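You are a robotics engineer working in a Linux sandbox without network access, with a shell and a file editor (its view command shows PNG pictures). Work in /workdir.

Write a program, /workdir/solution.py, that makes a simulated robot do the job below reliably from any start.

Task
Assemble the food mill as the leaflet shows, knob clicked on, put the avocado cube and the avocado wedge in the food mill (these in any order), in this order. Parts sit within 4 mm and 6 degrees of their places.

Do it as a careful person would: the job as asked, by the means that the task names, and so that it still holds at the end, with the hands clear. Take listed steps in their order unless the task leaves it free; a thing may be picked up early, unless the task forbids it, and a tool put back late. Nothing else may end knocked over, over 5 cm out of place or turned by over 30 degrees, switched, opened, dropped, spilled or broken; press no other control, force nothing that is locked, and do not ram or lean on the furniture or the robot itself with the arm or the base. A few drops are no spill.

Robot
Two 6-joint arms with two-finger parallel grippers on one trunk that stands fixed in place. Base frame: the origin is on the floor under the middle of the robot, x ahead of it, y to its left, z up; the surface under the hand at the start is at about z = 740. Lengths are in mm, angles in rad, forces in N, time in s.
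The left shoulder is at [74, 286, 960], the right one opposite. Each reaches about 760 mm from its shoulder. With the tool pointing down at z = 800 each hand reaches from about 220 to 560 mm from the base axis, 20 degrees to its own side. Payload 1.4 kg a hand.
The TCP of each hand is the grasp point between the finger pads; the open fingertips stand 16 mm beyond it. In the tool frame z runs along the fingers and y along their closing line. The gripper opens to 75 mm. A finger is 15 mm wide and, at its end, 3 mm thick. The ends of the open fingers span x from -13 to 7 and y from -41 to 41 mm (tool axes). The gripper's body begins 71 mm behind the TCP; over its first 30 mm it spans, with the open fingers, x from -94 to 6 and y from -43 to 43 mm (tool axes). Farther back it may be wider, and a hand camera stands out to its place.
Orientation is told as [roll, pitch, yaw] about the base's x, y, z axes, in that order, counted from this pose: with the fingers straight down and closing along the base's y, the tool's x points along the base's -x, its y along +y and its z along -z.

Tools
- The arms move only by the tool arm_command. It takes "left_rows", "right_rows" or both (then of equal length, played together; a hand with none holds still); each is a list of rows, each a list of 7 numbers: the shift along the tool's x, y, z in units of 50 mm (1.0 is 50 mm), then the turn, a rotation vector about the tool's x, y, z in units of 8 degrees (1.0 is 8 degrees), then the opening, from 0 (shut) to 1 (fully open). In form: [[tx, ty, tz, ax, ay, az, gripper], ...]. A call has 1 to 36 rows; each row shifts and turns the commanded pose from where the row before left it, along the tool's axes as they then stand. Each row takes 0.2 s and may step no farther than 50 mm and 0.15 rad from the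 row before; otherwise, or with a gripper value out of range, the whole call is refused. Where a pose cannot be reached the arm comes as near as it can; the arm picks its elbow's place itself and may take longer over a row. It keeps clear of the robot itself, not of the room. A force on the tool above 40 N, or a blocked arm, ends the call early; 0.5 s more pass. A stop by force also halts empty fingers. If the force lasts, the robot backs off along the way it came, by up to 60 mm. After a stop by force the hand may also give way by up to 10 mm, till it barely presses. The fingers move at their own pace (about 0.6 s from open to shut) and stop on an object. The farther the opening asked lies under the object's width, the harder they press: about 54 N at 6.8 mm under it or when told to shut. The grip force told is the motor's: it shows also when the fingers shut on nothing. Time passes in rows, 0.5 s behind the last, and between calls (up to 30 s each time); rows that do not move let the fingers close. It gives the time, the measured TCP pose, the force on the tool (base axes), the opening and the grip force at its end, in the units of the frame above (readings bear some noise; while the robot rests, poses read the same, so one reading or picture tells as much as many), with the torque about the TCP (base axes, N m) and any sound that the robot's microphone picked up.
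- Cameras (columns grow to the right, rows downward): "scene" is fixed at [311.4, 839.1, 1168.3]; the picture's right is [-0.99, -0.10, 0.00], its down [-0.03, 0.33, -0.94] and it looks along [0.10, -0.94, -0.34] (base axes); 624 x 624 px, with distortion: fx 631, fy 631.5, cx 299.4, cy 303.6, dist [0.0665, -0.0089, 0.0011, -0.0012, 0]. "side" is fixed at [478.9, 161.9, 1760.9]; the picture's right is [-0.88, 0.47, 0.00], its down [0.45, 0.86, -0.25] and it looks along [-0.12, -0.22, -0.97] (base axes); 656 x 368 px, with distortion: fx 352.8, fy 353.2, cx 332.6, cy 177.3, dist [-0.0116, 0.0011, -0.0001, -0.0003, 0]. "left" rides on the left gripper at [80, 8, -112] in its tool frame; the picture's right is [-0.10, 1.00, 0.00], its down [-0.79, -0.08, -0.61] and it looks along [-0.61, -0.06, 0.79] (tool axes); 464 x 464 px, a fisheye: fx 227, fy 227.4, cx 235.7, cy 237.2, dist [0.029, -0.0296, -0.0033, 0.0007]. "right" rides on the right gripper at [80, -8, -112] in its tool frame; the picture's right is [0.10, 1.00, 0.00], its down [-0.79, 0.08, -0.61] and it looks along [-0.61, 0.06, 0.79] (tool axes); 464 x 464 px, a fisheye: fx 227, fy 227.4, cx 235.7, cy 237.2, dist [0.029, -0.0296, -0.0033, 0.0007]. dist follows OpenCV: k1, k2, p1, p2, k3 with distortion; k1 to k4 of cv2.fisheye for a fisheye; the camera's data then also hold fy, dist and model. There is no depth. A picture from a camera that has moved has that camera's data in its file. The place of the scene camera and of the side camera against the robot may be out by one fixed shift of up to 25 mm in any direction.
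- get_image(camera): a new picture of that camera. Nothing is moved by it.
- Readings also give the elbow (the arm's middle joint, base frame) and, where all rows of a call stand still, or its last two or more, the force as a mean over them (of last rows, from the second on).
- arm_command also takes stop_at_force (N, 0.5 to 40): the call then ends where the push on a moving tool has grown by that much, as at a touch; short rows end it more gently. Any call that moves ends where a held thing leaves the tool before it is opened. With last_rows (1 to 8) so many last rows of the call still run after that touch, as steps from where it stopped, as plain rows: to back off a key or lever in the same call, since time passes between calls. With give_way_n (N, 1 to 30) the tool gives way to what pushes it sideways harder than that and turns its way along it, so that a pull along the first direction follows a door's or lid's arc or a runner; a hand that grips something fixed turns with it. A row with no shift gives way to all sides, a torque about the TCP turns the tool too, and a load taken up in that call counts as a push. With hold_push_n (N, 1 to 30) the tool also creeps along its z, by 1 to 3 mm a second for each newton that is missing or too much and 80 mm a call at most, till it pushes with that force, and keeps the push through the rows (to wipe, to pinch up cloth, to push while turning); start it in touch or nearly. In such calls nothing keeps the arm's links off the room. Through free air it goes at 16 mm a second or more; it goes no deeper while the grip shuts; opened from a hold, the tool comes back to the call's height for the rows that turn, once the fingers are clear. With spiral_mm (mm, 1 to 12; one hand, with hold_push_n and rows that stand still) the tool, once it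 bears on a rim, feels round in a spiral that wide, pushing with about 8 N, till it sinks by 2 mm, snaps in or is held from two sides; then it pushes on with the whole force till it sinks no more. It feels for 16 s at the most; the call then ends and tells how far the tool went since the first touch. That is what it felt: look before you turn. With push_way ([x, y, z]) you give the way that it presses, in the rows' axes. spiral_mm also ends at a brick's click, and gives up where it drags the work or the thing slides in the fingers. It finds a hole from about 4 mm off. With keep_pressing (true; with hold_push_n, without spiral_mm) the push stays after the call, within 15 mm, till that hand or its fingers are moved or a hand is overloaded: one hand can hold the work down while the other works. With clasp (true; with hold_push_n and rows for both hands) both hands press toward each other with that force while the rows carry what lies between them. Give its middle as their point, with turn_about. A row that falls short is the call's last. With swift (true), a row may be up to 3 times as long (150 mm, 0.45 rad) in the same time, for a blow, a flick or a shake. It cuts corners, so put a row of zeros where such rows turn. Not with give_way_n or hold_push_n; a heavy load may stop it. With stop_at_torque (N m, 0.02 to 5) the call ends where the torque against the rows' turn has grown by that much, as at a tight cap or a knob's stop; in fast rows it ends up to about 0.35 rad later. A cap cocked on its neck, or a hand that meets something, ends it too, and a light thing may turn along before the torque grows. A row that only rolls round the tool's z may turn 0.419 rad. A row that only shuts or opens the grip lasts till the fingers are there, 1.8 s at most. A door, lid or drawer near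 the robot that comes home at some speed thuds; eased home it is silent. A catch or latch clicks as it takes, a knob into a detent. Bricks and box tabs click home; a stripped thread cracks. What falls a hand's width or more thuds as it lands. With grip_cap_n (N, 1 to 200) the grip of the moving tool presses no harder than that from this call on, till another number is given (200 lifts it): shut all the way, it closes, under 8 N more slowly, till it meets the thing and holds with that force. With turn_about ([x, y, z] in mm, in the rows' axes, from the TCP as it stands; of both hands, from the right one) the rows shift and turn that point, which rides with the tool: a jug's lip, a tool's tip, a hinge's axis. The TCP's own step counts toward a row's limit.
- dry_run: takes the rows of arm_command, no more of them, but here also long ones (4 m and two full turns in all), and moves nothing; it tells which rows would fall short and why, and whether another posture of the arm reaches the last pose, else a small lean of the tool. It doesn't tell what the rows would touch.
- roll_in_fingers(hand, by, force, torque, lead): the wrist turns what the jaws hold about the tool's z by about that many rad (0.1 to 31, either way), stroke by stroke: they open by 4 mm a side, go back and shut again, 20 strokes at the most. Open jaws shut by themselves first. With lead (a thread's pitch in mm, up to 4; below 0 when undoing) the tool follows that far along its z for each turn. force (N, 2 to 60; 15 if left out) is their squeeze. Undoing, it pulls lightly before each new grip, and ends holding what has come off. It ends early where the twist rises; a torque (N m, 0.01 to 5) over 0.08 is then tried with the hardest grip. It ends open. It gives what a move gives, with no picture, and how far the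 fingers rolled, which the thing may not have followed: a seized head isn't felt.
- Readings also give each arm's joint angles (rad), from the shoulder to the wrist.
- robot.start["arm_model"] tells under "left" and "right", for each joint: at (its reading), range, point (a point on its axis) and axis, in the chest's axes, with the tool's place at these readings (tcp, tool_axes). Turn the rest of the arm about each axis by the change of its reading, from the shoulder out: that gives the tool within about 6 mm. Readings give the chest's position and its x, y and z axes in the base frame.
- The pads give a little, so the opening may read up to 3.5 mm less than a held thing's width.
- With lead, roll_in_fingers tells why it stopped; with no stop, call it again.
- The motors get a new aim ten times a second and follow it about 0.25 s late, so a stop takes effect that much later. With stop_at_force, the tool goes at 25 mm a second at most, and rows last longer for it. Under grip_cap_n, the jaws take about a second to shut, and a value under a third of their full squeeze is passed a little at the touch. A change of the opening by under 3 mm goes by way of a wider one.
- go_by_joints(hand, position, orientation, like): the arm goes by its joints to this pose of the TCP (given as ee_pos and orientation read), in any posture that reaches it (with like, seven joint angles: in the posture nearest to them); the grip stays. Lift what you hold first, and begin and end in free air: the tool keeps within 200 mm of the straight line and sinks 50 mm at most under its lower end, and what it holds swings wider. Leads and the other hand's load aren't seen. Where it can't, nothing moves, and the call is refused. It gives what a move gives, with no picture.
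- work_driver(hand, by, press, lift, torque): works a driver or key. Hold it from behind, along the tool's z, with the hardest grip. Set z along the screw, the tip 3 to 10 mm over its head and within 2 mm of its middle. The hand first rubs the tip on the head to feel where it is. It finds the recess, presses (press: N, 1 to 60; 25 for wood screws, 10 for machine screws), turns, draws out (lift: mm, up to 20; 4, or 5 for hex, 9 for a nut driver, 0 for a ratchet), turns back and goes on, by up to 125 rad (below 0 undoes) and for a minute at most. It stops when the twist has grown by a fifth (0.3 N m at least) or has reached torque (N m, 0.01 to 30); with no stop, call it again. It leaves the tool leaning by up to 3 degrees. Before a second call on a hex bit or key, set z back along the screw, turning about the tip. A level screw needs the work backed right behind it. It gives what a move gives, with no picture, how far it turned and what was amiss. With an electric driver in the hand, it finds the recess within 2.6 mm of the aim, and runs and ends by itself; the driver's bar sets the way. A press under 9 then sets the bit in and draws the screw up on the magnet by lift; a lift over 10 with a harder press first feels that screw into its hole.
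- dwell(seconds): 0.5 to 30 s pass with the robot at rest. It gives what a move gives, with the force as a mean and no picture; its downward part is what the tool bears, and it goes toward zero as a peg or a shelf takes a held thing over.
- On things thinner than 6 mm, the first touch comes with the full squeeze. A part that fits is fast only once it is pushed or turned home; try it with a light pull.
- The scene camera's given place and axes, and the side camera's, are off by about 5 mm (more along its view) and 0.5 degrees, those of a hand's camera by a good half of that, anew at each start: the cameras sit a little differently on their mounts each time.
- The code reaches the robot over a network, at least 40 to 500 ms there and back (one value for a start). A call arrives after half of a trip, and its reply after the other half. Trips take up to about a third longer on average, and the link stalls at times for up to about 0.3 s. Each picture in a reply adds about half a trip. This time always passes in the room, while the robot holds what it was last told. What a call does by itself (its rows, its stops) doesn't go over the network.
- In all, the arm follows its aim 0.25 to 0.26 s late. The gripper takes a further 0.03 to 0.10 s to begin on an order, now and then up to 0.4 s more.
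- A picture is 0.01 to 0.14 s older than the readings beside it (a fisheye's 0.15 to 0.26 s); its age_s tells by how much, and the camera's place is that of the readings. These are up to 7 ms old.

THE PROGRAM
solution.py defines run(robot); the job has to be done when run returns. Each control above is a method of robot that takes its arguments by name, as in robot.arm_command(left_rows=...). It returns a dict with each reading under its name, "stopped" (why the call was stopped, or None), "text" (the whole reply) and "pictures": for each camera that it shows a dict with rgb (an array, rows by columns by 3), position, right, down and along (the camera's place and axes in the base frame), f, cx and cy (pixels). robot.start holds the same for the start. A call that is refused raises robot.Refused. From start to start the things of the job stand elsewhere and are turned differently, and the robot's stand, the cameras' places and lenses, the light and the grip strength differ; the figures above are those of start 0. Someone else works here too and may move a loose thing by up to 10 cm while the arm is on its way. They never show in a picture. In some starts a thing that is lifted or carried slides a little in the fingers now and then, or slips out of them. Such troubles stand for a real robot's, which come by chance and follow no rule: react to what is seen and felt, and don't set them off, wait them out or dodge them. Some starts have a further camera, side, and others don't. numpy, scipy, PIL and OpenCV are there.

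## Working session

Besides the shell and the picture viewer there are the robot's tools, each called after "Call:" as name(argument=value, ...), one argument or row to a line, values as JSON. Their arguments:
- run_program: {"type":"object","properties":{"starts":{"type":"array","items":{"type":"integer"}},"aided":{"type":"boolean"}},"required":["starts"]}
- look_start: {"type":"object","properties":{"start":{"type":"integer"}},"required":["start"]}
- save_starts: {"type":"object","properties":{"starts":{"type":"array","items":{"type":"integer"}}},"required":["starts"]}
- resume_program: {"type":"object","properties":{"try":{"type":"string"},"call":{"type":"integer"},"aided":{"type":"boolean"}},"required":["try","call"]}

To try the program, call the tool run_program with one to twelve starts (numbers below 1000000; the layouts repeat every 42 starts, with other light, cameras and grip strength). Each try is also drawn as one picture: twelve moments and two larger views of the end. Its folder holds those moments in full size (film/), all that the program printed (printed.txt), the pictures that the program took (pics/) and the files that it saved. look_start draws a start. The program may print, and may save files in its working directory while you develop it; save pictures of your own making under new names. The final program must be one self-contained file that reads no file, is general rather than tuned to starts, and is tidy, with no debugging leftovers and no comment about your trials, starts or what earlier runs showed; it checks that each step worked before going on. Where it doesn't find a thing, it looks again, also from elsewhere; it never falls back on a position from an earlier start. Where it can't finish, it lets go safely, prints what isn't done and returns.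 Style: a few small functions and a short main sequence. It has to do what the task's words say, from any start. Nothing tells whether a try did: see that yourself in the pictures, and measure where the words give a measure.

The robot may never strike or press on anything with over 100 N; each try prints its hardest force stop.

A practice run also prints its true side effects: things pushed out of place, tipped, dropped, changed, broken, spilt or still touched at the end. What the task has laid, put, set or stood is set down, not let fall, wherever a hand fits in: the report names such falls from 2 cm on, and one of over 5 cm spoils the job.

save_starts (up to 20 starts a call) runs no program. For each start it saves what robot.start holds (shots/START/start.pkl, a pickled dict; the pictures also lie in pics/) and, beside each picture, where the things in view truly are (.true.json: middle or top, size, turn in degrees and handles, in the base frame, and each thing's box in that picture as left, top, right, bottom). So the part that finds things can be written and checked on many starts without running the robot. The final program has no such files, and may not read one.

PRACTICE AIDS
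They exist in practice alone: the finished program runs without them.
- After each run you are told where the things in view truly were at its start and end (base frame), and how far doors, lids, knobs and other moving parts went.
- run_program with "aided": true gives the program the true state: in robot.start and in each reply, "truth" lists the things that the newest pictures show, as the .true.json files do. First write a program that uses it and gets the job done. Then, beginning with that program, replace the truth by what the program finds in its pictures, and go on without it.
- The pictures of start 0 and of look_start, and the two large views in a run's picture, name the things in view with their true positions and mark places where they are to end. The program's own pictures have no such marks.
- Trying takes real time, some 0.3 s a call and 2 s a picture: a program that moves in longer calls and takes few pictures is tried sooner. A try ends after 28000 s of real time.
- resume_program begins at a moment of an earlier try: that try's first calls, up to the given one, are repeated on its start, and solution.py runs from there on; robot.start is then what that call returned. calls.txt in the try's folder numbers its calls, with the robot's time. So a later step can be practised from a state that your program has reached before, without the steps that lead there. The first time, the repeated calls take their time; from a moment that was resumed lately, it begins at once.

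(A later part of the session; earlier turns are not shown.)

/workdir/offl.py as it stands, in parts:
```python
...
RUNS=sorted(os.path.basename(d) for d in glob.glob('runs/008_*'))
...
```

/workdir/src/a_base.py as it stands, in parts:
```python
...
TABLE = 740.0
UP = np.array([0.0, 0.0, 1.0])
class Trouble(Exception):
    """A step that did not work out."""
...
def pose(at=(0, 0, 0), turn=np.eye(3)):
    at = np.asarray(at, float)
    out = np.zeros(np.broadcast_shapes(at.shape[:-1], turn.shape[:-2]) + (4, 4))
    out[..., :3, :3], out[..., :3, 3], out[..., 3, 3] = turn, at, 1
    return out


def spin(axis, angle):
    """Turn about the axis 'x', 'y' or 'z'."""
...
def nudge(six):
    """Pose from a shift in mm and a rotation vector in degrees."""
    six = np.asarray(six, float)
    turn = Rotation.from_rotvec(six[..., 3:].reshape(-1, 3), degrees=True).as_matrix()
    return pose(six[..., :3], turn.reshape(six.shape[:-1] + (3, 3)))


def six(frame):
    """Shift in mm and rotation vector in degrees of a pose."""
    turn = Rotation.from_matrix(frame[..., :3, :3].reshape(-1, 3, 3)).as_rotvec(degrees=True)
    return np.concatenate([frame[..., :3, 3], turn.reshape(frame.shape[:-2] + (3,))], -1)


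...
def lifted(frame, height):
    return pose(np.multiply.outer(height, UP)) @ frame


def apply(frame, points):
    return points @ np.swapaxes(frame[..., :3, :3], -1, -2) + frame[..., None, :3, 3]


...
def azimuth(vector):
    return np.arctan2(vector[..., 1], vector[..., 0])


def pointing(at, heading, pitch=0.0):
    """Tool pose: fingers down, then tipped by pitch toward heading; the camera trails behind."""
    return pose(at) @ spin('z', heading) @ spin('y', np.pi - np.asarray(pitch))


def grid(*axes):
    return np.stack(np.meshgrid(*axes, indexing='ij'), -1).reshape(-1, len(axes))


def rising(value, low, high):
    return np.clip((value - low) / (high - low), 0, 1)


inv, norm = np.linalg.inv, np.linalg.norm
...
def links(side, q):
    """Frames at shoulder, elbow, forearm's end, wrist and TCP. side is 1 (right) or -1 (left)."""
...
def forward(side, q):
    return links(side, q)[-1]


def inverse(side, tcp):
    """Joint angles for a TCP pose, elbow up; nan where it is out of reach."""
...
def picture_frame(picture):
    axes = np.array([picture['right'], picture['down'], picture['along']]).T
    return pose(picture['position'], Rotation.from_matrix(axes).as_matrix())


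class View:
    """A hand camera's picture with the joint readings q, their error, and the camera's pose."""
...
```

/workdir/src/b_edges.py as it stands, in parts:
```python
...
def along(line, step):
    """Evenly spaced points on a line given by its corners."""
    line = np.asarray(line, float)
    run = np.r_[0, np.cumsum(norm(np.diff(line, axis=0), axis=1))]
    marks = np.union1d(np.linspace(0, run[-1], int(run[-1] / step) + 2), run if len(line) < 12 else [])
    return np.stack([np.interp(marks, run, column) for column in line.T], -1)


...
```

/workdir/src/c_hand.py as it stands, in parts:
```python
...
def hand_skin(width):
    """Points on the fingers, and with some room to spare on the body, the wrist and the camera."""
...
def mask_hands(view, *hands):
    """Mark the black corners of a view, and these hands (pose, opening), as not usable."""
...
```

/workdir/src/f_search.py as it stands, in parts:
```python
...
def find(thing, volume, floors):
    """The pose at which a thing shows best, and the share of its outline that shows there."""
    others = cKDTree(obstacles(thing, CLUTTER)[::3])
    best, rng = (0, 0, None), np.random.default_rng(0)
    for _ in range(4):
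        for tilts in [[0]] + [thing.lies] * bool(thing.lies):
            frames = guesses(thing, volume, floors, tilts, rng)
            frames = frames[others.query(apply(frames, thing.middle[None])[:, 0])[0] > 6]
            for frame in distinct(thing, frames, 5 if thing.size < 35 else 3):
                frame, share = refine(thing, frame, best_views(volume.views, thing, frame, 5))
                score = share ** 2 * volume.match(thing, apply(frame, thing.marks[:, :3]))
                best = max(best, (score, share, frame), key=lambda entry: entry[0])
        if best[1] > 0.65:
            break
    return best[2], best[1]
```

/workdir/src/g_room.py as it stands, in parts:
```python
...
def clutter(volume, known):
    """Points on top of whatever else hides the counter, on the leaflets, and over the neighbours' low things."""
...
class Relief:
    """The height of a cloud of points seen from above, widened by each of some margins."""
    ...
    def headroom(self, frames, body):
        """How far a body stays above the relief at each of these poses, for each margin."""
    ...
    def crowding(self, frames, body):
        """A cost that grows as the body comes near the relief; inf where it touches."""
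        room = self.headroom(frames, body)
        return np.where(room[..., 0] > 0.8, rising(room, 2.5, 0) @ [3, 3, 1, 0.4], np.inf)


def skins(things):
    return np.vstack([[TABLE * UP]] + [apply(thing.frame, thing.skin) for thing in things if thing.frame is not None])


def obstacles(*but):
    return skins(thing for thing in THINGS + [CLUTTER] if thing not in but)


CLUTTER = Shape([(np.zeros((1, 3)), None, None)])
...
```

View /workdir/v/a.png

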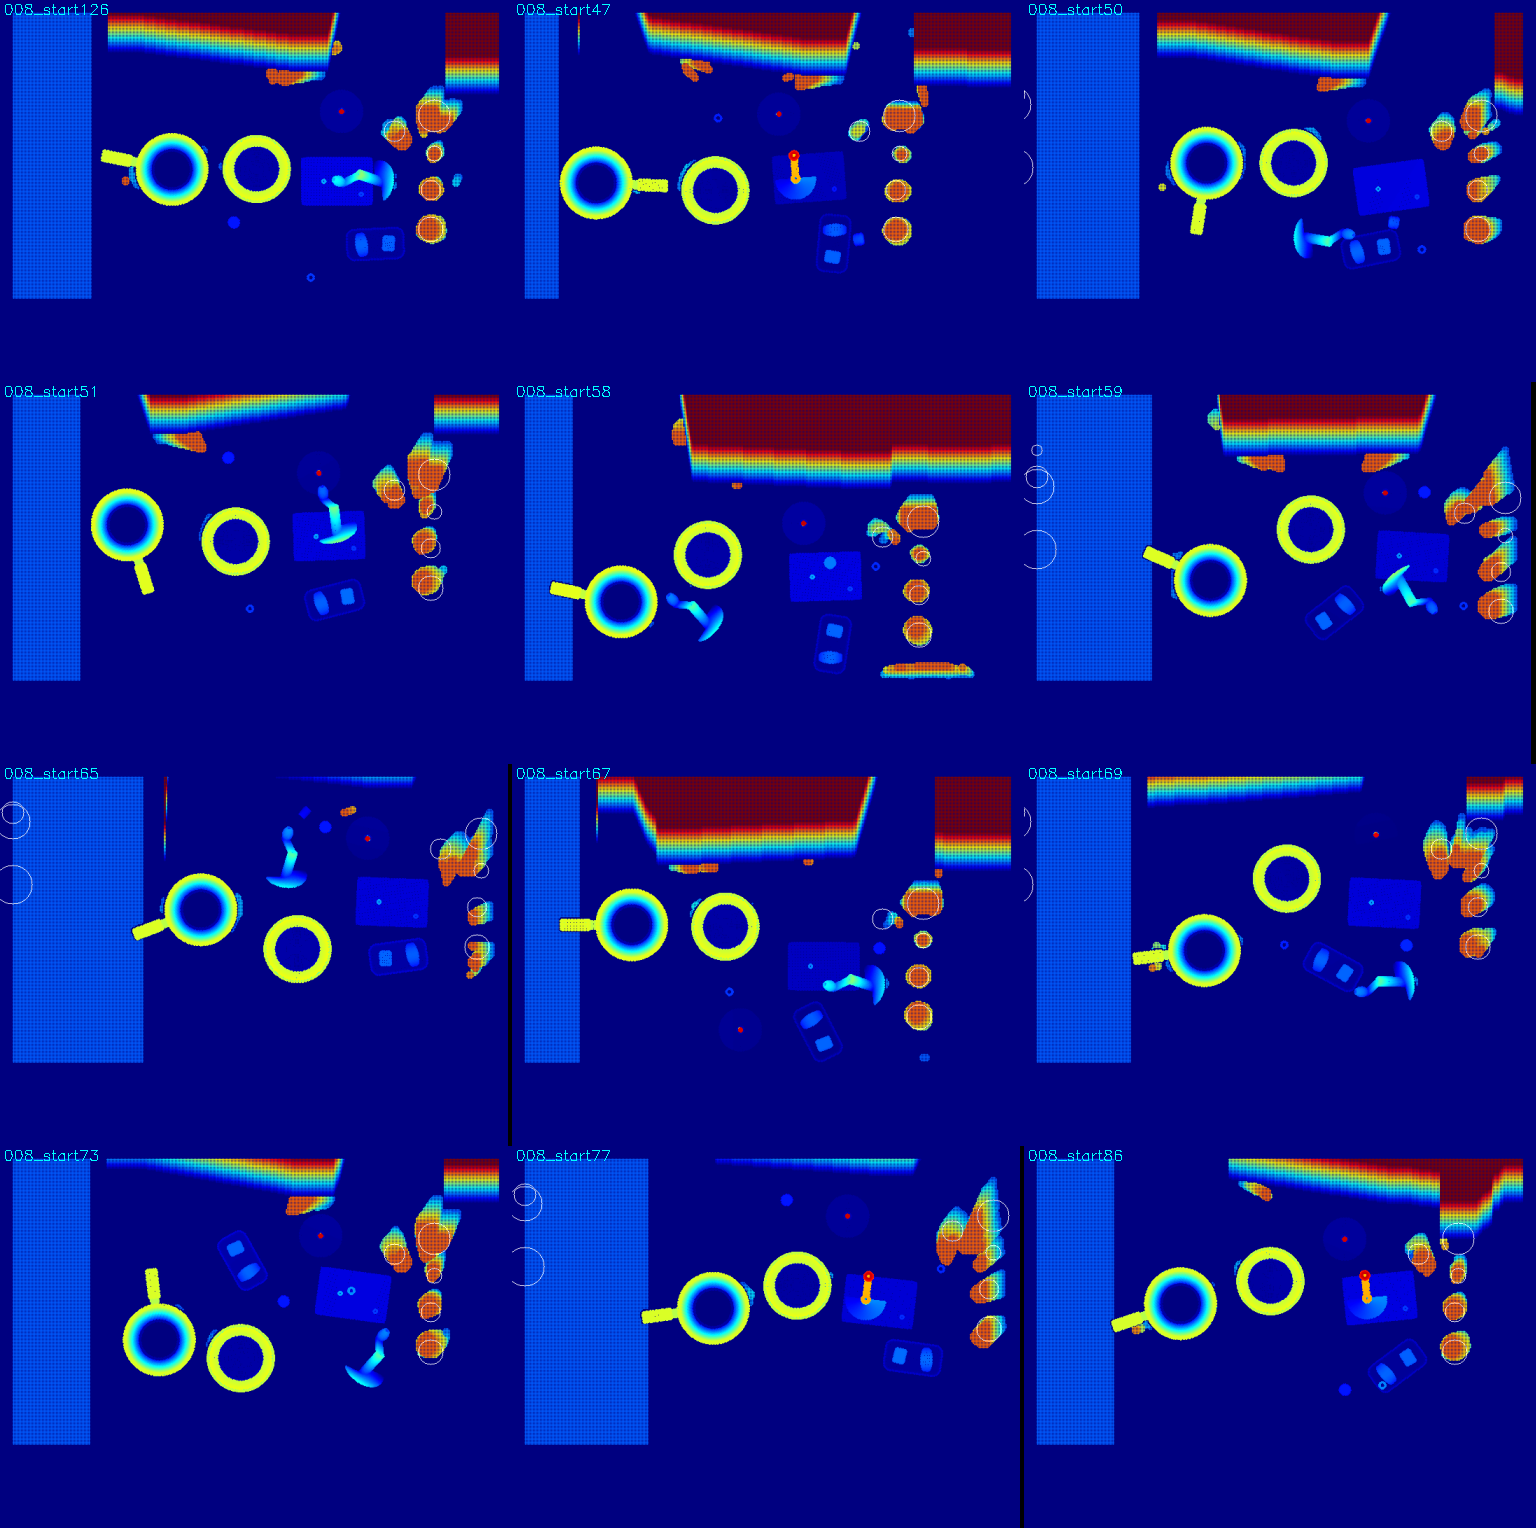

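```bash
cd /workdir; cat > src/h_arm.py <<'E'
# ---------------------------------------------------------------- the arms

EASY = np.array([[-1.2, -0.9, 1.1, -0.9, 1.1, -0.9], [1.8, 1.4, 2.5, 1.1, 2.04, 0.9]])
HARD = np.array([[-2.0, -1.4, 0.5, -1.4, 0.3, -1.95], [2.6, 1.9, 2.9, 1.38, 2.84, 1.95]])
CAMERA = np.array([80.0, 0.0, -112.0])


def slide(start, end, shares):
    """Poses on the straight way between two poses."""
    return start @ nudge(np.outer(shares, six(inv(start) @ end)))


def gap(a, b):
    """How far two poses are apart: mm and degrees."""
    way = six(inv(a) @ b)
    return norm(way[..., :3], axis=-1), norm(way[..., 3:], axis=-1)


def strain(side, tools):
    """A cost that grows toward the joints' limits and the robot's own body; inf beyond them."""
    q = inverse(side, tools)
    nearest = apply(tools, np.array([CAMERA, [-94, 0, -70], [0, 0, 0]]))[..., 0].min(-1, keepdims=True)
    over = np.concatenate([((q[..., None, :] - EASY) / (HARD - EASY)).max(-2), (170 - nearest) / 60], -1)
    return np.where((over < 1).all(-1), np.sum(np.maximum(over, 0) ** 2, -1), np.inf)


class Arm:
    """Its true joint angles are the readings q plus offset; aim is the pose that it was last told.
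    load is the thing in its fingers, and hold that thing's pose in the tool's frame."""

    def __init__(self, robot, name):
        self.robot, self.name, self.side = robot, name, 1 if name == 'right' else -1
        self.offset, self.opening, self.load, self.hold, self.other = np.zeros(6), 75.0, None, None, None
        self.read(robot.start)
        self.aim = forward(self.side, self.q)
        self.mount = self.stated = inv(self.aim) @ picture_frame(robot.start['pictures'][name])

    def read(self, reply):
        turn = Rotation.from_euler('xyz', reply[self.name + '_orientation']).as_matrix()
        self.q = inverse(self.side, pose(reply[self.name + '_ee_pos'], turn) @ spin('y', np.pi))
        self.width, self.reply = reply[self.name + '_width'], reply
        if self.load:
            self.load.frame = self.tool @ self.hold

    @property
    def tool(self):
        return forward(self.side, self.q + self.offset)

    def send(self, aims, **how):
        for first in range(0, len(aims), 36):
            part = aims[first:first + 36]
            steps = six(inv(np.array([self.aim, *part[:-1]])) @ part) / [50, 50, 50, 8, 8, 8]
            rows = [[*step, self.opening / 75] for step in steps.tolist()]
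            self.read(self.robot.arm_command(**{self.name + '_rows': rows}, **how))
            self.aim = part[-1]
            if self.reply['stopped']:
                self.aim = forward(self.side, self.q)
                raise Trouble(f"the {self.name} arm was stopped: {self.reply['stopped']}")

    def shift(self, target, step=10, rest=2, **how):
        """Straight to a pose, allowing for the sag that the arm has now."""
        end = target @ inv(self.tool) @ self.aim
        count = int(max(np.divide(gap(self.aim, end), [step, 5]))) + 1
        self.send(slide(self.aim, end, np.minimum(np.arange(1, count + rest + 1) / count, 1)), **how)

    def settle(self, target, within=1.0, tries=4, step=10):
        """Shift until the readings show the pose; gives how far off they remain."""
        for _ in range(tries):
            if max(gap(self.tool, target)) < within:
                break
            self.shift(target, step)
        return gap(self.tool, target)[0]

    def set_fingers(self, opening, force=200):
        self.opening = opening
        self.send(np.array([self.aim] * 6), grip_cap_n=force)

    def swing(self, path, step=35):
        """Along a path of true joint angles; gives the aims."""
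        path = np.vstack([np.linspace(a, b, 8, endpoint=False) for a, b in zip(path, path[1:])] + [path[-1]])
        tools = forward(self.side, path)
        run = np.r_[0, np.cumsum(np.max(np.divide(gap(tools[:-1], tools[1:]), [[step], [6.5]]), 0))]
        marks = np.linspace(0, run[-1], int(run[-1]) + 2)
        return forward(self.side, np.stack([np.interp(marks, run, column) for column in path.T], -1) - self.offset)

    def travel(self, target):
        """Straight up, over everything in an arch, and straight down to a pose."""
        body, ceiling = hand_skin(max(self.width, self.opening))[::2], Relief(obstacles(self.load), [24])
        body = np.vstack([body, apply(self.hold, self.load.skin[::len(self.load.skin) // 300 + 1])]) if self.load else body

        def free(tools):
            lowest = (tools[..., 2, :3] @ body.T).min(-1) + tools[..., 2, 3]
            return (ceiling.headroom(tools, body)[..., 0] > 18) & (lowest > TABLE + (45 if self.load else 100))

        ends = []
        for end in (self.tool, target):
            column = lifted(end, np.arange(0, 200, 5.0))
            last = (free(column[:-1]) | np.isinf(strain(self.side, column[1:])) | (np.arange(39) == 38)).argmax()
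            ends.append(inverse(self.side, column[np.r_[0, :last + 1]]))
        line, raises = np.linspace(ends[0][-1], ends[1][-1], 30), np.outer(np.arange(0, 0.7, 0.025), [0, -1, 0, 0, 0, 0])
        need = free(forward(self.side, line[:, None] + raises)).argmax(1)
        need = np.minimum(np.maximum.accumulate(need), np.maximum.accumulate(need[::-1])[::-1])
        arch = line + raises[1] * ndimage.uniform_filter1d(ndimage.maximum_filter1d(need, 5).astype(float), 5)[:, None]
        legs = [(np.vstack([ends[0], arch[:1]]), 18), (arch, 25 if self.load else 35), (np.vstack([arch[-1:], ends[1][::-1]]), 18)]
        aims = np.vstack([self.swing(*leg)[1:] for leg in legs])
        self.send(np.vstack([slide(self.aim, aims[0], [0.5]), aims, aims[[-1, -1]]]))

    def park(self):
        self.travel(pointing([290, -400 * self.side, 1000], -0.3 * self.side, 0.25))

    def look(self):
        view = View(self.robot.get_image(camera=self.name)['pictures'][self.name], self)
        mask_hands(view, (view.tool, self.width))
        return view
E
cat > src/i_plan.py <<'E'
# ---------------------------------------------------------------- choosing grips and poses

def grips(spots, pads, headings=range(0, 360, 10), pitches=range(-40, 75, 10)):
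    """Tool poses in a thing's frame that bring one of the pads (tool frame) to one of its spots."""
    heading, pitch, i, j = grid(headings, pitches, range(len(spots)), range(len(pads))).T
    return pointing(np.array(spots)[i], np.radians(heading), np.radians(pitch)) @ pose(-np.array(pads)[j])


class Handling:
    """How a thing is gripped (poses, width, force), how far the fingers must rise to clear it, what it
    sits on in the mill and how high, and from what height it goes in."""

    def __init__(self, thing, poses, width, force, clear, base=None, seat=0.0, entry=0.0):
        self.thing, self.poses, self.width, self.force, self.clear = thing, poses, width, force, clear
        self.base, self.seat, self.entry, self.opening = base, seat, entry, width + 14


TIP, PAD, DEEP = (0, 0, 12), (-1, 0, 9), (-4, 0, 4)
FINE_PITCHES = range(-40, 75, 5)
STEPS = [Handling(HOPPER, grips([(102, 0, 61)], [DEEP], [0, 180], FINE_PITCHES), 23, 200, 22, BASIN, 36, 36),
         Handling(DISC, grips([(0, 0, 96)], [DEEP]), 7, 200, 25, HOPPER, SEAT, RIM - SEAT),
         Handling(PADDLE, grips([(0, 0, 44), (0, 0, 54)], [DEEP]), 17.6, 200, 55, DISC, 5, POST_TOP - 5),
         Handling(SPRING, grips([(0, 0, 15)], [PAD, TIP], pitches=FINE_PITCHES), 14.4, 20, 18, DISC, 5 + TUBE_TOP, POST_TOP - 5 - TUBE_TOP),
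         Handling(KNOB, grips([(0, 0, 13)], [PAD, TIP], pitches=FINE_PITCHES), 22.8, 200, 18, DISC, 92, POST_TOP - 92),
         Handling(WEDGE, grips([(0, 0, 15)], [PAD], [90, 270], FINE_PITCHES), 21.5, 12, 22, entry=RIM),
         Handling(CUBE, grips([(0, 0, 15)], [PAD], [90, 270], FINE_PITCHES), 21.5, 12, 22, entry=RIM)]


def hold_costs(step, frames, rise, world, attached=np.zeros((0, 3))):
    """For each pose of a thing, each arm and each grip: how awkward it is to hold it there and to go
    straight up by rise. attached are further points that keep their place against the thing."""
    hand, costs = hand_skin(step.opening), []
    for frame in frames:
        tools = frame @ step.poses
        cost = np.array([strain(side, tools) + strain(side, lifted(tools, rise)) for side in (-1, 1)])
        for relief in (world, Relief(apply(frame, np.vstack([step.thing.skin, attached])), (2, 4.5))):
            alive = np.isfinite(cost).any(0)
            cost[:, alive] += relief.crowding(tools[alive], hand)
        costs.append(cost)
    return np.array(costs)


def free_spots(thing):
    """The roomiest spot in each stretch of the counter."""
    points = obstacles(thing)
    spots = grid(np.arange(270, 500, 15), np.arange(-260, 260, 13), [TABLE]).reshape(-1, 5, 8, 3).swapaxes(0, 1).reshape(5, -1, 3)
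    room = cKDTree(points[::3, :2]).query(spots[..., :2])[0]
    return spots[range(5), room.argmax(1)][room.max(1) > thing.size + 8]


def resting_poses(thing):
    """Poses in which a thing can be put down on the way, to be gripped anew."""
    turns = [pose(turn=thing.frame[:3, :3])]
    if thing is KNOB and thing.frame[2, 2] < -0.3:
        turns = spin('y', np.radians([[100], [90]])) @ spin('z', np.radians(np.arange(0, 180, 10) * 2)[::1])
    turns = (spin('z', np.radians(np.arange(0, 360, 30)))[:, None] @ np.reshape(turns, (-1, 4, 4))).reshape(-1, 4, 4)
    points = apply(turns, thing.skin[::3])
    under = np.c_[points.mean(1)[:, :2], points[..., 2].min(1)]
    return (pose(free_spots(thing)[:, None] - under) @ turns).reshape(-1, 4, 4)


def plan(step, goals, goal_costs):
    """The best arm (0 left, 1 right), grip and goal; the goal is a resting pose if no grip serves both ends."""
    world = Relief(obstacles(step.thing))
    start = hold_costs(step, [step.thing.frame], 60, world)[0]
    direct = start + goal_costs
    if direct.min() > 7:
        rests = resting_poses(step.thing)
        resting = hold_costs(step, rests, 60, world)
        detour = start + resting + (resting + goal_costs.min(0)).min((1, 2), keepdims=True) + 4
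        if detour.min(initial=np.inf) < direct.min():
            rest, side, grip = np.unravel_index(detour.argmin(), detour.shape)
            return side, step.poses[grip], rests[rest], False, detour.min()
    if np.isinf(direct.min()):
        raise Trouble(f'no grip brings the {step.thing.name} to its place')
    goal, side, grip = np.unravel_index(direct.argmin(), direct.shape)
    return side, step.poses[grip], goals[goal], True, direct.min()


def seat(step, yaw):
    """A part's pose in the mill, upright on what it sits on."""
    return pose(apply(step.base.frame, step.seat * UP[None])[0]) @ spin('z', yaw)


def avocado_goals(step):
    """Poses on the hopper's floor or a little above it, and a cost for each."""
    around, yaw, drop = grid(np.radians(np.arange(0, 360, 20)), np.radians(np.arange(0, 180, 30)), [0, 9, 18, 30]).T
    frames = pose(DISC.frame[:3, 3]) @ spin('z', around) @ pose([27, 0, 0]) @ spin('z', yaw)
    floor = 1 - Relief(obstacles(step.thing), [1.5]).headroom(frames, step.thing.skin[::3])[:, 0]
    usable = (floor < 24) & (floor + drop < 45)
    return lifted(frames, floor + drop)[usable], (drop ** 2 / 120 + floor / 8)[usable]


def goals_of(step):
    """Where a thing may end, and the cost of holding it there for each goal, arm and grip."""
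    if step.base:
        goals, extra = seat(step, np.radians(np.arange(0, 360, 10))), np.zeros(36)
    else:
        goals, extra = avocado_goals(step)
    return goals, hold_costs(step, goals, step.entry + 12, Relief(obstacles(step.thing))) + extra[:, None, None]


def arm_skin(side, tool, width):
    """Points on a hand, and along the middle of the arm."""
    joints = np.array([frame[:3, 3] for frame in links(side, inverse(side, tool))[1:4]])
    return np.vstack([apply(tool, hand_skin(width)), along(joints, 15)])


def viewpoint(arm, spot, tools):
    """A pose from which an arm sees a spot from the side, while the other hand is at these poses."""
    rng, count = np.random.default_rng(0), 30000
    bearing, slope, distance, roll, up, across = rng.uniform([-np.pi, 0.3, 150, -1.7, -0.1, -0.7], [np.pi, 0.9, 300, 1.7, 0.25, 0.7], (count, 6)).T
    views = (pointing(spot, bearing, np.pi / 2 - slope) @ pose(-np.outer(distance, UP)) @ spin('z', roll)
             @ spin('x', across) @ spin('y', -up + np.abs(across) * 0.6) @ pose(-CAMERA))
    crosswise = np.abs(np.sin(bearing - azimuth(spot - apply(tools[0], CAMERA[None])[0])))
    cost = strain(arm.side, views) + distance / 50 + 6 * (1 - crosswise) + 4 * np.abs(slope - 0.5)
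    order = np.argsort(cost)[:min(2500, np.isfinite(cost).sum())]
    views, cost, hand = views[order], cost[order], hand_skin(arm.opening)[::5]
    busy = cKDTree(np.vstack([arm_skin(-arm.side, tool, 40) for tool in tools]))
    cost += 20 * rising(busy.query(apply(views, hand), distance_upper_bound=80)[0].min(1), 70, 25)
    cost += 30 * rising(Relief(obstacles(), [15]).headroom(views, hand)[:, 0], 35, 5)
    if not len(cost) or cost.min() > 20:
        raise Trouble('the free hand finds no place to watch from')
    return views[cost.argmin()]
E
python3 - <<'E'
p='/workdir/src/g_room.py';s=open(p).read()
s=s.replace("rising(room, 2.5, 0) @ [3, 3, 1, 0.4]","rising(room, 2.5, 0) @ [3, 3, 1, 0.4][:room.shape[-1]]")
s=s.replace("np.vstack([[TABLE * UP]] + [apply","np.vstack([np.zeros((0, 3))] + [apply")
open(p,'w').write(s)
p='/workdir/src/f_search.py';s=open(p).read()
s=s.replace("obstacles(thing, CLUTTER)[::3]","obstacles(thing)[::3]")
open(p,'w').write(s)
p='/workdir/src/a_base.py';s=open(p).read()
open(p,'w').write(s)
E
cat > t2.py <<'E'
from offl import *
def desc(side,tool):
    z=tool[:3,2];return f"h{np.degrees(azimuth(-tool[:3,0])):.0f} p{np.degrees(np.arctan2(-tool[2,0],-z[2])):.0f} q{inverse(side,tool).round(1)}"
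for run in RUNS[int(sys.argv[1]):int(sys.argv[2])]:
  for th,F in zip(THINGS,pickle.load(open(f'runs/{run}/things.pkl','rb'))): th.frame=F
  CLUTTER.skin=np.load(f'runs/{run}/clutter.npy');print(run,BASIN.frame[:2,3])
  for st in STEPS:
    for k in range(3):
      t0=time.time()
      try:
        G,C=goals_of(st);t1=time.time();side,g,goal,fin,c=plan(st,G,C)
      except Trouble as e: print('  ',e,C.min());break
      s=2*side-1;t2=time.time()
      print(f'  {st.thing.name[-6:]:7s}{"LR"[side]} {c:.1f} {t1-t0:.1f}s {t2-t1:.1f}s',desc(s,st.thing.frame@g),'->',desc(s,goal@g),'' if fin else 'REST',(goal[:3,3]-BASIN.frame[:3,3]).round() if not st.base else '')
      st.thing.frame=goal
      if fin: break
E
python3 t2.py 0 3
```

```text
008_start126 [426.84  -2.09]
  hopper L 0.9 0.4s 0.0s h79 p-35 q[-0.3  0.9  1.4  1.1  1.   1. ] -> h-150 p-35 q[ 1.2  0.9  1.3  1.   2.2 -1.4]  
  disc   R 0.0 1.4s 0.1s h61 p30 q[ 0.2  0.8  1.3  0.7  1.2 -0.8] -> h-10 p30 q[0.8 0.6 1.4 0.8 2.  0.9]  
  paddle R 3.5 2.1s 0.1s h74 p11 q[ 0.2  0.6  1.9  0.6  1.4 -1.1] -> h50 p60 q[ 0.6  0.5  2.3 -0.7  1.3 -0.1]  
  spring L 0.4 5.3s 0.2s h-83 p25 q[ 1.2  0.7  1.9  0.2  1.5 -0.2] -> h-90 p25 q[ 0.6  0.7  1.3  0.9  1.2 -0.9]  
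  knob   L 0.0 5.6s 0.2s h-35 p35 q[ 0.8  0.4  2.4 -0.3  1.7  0.2] -> h-0 p35 q[0.8 0.5 1.6 0.6 2.  0.7]  
   no grip brings the avocado wedge to its place inf
   no grip brings the avocado cube to its place inf
008_start47 [380.97 112.  ]
  hopper R 0.0 0.3s 0.0s h88 p60 q[ 0.9  1.1  1.1 -0.1  1.1 -0.3] -> h40 p60 q[ 1.1  0.3  2.5 -0.7  1.9  0.2]  
  disc   L 0.0 1.4s 0.0s h-20 p40 q[0.6 0.9 1.3 0.3 1.7 0.2] -> h-60 p40 q[ 0.4  0.1  2.2  0.2  1.2 -0.5]  
  paddle L 0.4 2.7s 0.1s h4 p28 q[0.9 0.9 1.4 0.6 2.  0.9] -> h-0 p30 q[0.6 0.3 2.2 0.3 1.9 0.5]  
  spring R 0.4 6.6s 0.2s h69 p50 q[ 0.6  1.1  1.2  0.1  1.1 -0.4] -> h30 p50 q[1.  0.5 1.8 0.  1.9 0.3]  
   no grip brings the knob to its place 0.0
   no grip brings the avocado wedge to its place inf
  o cube R 3.1 0.4s 0.0s h80 p25 q[ 0.6  0.2  2.7 -0.   1.3 -0.7] -> h-0 p25 q[1.  0.9 1.2 0.8 1.9 1. ]  [-27.  -0.  58.]
008_start50 [439.62 -29.67]
  hopper L 0.0 0.2s 0.0s h-9 p10 q[0.4 0.3 2.2 0.5 1.6 0.3] -> h-80 p10 q[ 0.6  0.7  1.4  0.9  1.4 -0.8]  
  disc   R 0.0 0.8s 0.0s h56 p30 q[ 0.2  0.7  1.5  0.6  1.2 -0.8] -> h-10 p30 q[0.7 0.6 1.5 0.7 2.  0.8]  
  paddle L 0.5 1.6s 0.1s h-96 p6 q[ 1.1  0.8  1.5  0.7  1.6 -0.5] -> h-10 p60 q[ 0.9  0.6  2.  -0.4  2.2  0.4]  
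  spring L 0.4 3.6s 0.1s h-60 p50 q[ 1.3  1.1  1.2 -0.1  1.8  0.2] -> h-70 p50 q[ 0.6  0.5  1.8  0.   1.1 -0.4]  
   no grip brings the knob to its place 0.0
   no grip brings the avocado wedge to its place inf
  o cube R 3.0 0.5s 0.0s h7 p15 q[0.4 0.1 2.7 0.1 1.6 0.2] -> h-0 p15 q[0.7 0.7 1.5 0.7 1.7 0.6]  [-27.  -0.  57.]
```

```bash
cd /workdir; cat > t3.py <<'E'
from offl import *
for t in THINGS: t.frame=None
BASIN.frame=pose([0,0,740]);HOPPER.frame=pose([0,0,776])@spin('z',-np.pi/2);DISC.frame=pose([0,0,780]);PADDLE.frame=pose([0,0,785]);SPRING.frame=pose([0,0,855]);KNOB.frame=pose([0,0,872])
CLUTTER.skin=np.array([[300,300,740.]])
R=Relief(obstacles(),(2,4.5));hand=hand_skin(30)
for th in (CUBE,WEDGE):
 for p in (-20,0,15,25,35,45,55):
  r,a,h,pad=grid(np.arange(24,50,4),np.radians(np.arange(0,360,15)),np.radians(np.arange(0,360,15)),[0]).T
  F=pose(np.c_[r*np.cos(a),r*np.sin(a),782+0*r])@spin('z',h-np.pi/2)
  g=pointing([0,0,17],np.pi/2,np.radians(p))@pose(-np.array(PAD))
  fl=-R.headroom(F,th.skin[::3])[:,0];hh=2-R.headroom(F@g,hand)[:,1]
  z=np.maximum(fl,hh);o=np.argsort(z+0.5*(z-fl))[:3]
  print(th.name,p,[f'r{r[i]:.0f} a{np.degrees(a[i]):.0f} h{np.degrees(h[i]):.0f} floor{fl[i]:.0f} z{z[i]:.0f}' for i in o], (z<25).sum(),(z<35).sum())
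E
python3 t3.py
```

```text
avocado cube -20 ['r28 a180 h180 floor15 z35', 'r32 a255 h255 floor22 z38', 'r32 a270 h270 floor22 z38'] 0 0
avocado cube 0 ['r28 a180 h180 floor15 z17', 'r28 a90 h90 floor6 z17', 'r32 a255 h255 floor22 z23'] 43 200
avocado cube 15 ['r40 a270 h270 floor25 z26', 'r40 a240 h240 floor25 z26', 'r40 a180 h180 floor26 z26'] 0 64
avocado cube 25 ['r36 a270 h90 floor22 z22', 'r36 a255 h75 floor22 z22', 'r36 a150 h330 floor21 z22'] 9 81
avocado cube 35 ['r28 a180 h0 floor15 z18', 'r32 a225 h45 floor19 z19', 'r28 a135 h315 floor10 z17'] 34 195
avocado cube 45 ['r28 a180 h0 floor15 z24', 'r32 a270 h90 floor22 z27', 'r28 a135 h315 floor10 z24'] 3 130
avocado cube 55 ['r28 a180 h0 floor15 z33', 'r36 a120 h300 floor22 z36', 'r36 a270 h90 floor22 z36'] 0 3
avocado wedge -20 ['r40 a210 h210 floor43 z43', 'r40 a180 h180 floor43 z43', 'r40 a90 h90 floor43 z43'] 0 0
avocado wedge 0 ['r36 a165 h120 floor32 z32', 'r36 a150 h105 floor32 z32', 'r36 a210 h165 floor32 z32'] 0 39
avocado wedge 15 ['r40 a225 h210 floor42 z42', 'r40 a225 h225 floor42 z42', 'r40 a225 h240 floor42 z42'] 0 0
avocado wedge 25 ['r40 a225 h225 floor42 z42', 'r40 a225 h60 floor43 z43', 'r40 a225 h45 floor43 z43'] 0 0
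avocado wedge 35 ['r36 a210 h60 floor34 z34', 'r36 a120 h330 floor34 z34', 'r36 a135 h285 floor34 z34'] 0 6
avocado wedge 45 ['r36 a90 h240 floor36 z36', 'r36 a210 h0 floor36 z36', 'r36 a180 h330 floor36 z36'] 0 0
avocado wedge 55 ['r36 a255 h45 floor37 z40', 'r36 a90 h240 floor36 z40', 'r36 a210 h0 floor36 z40'] 0 0
```

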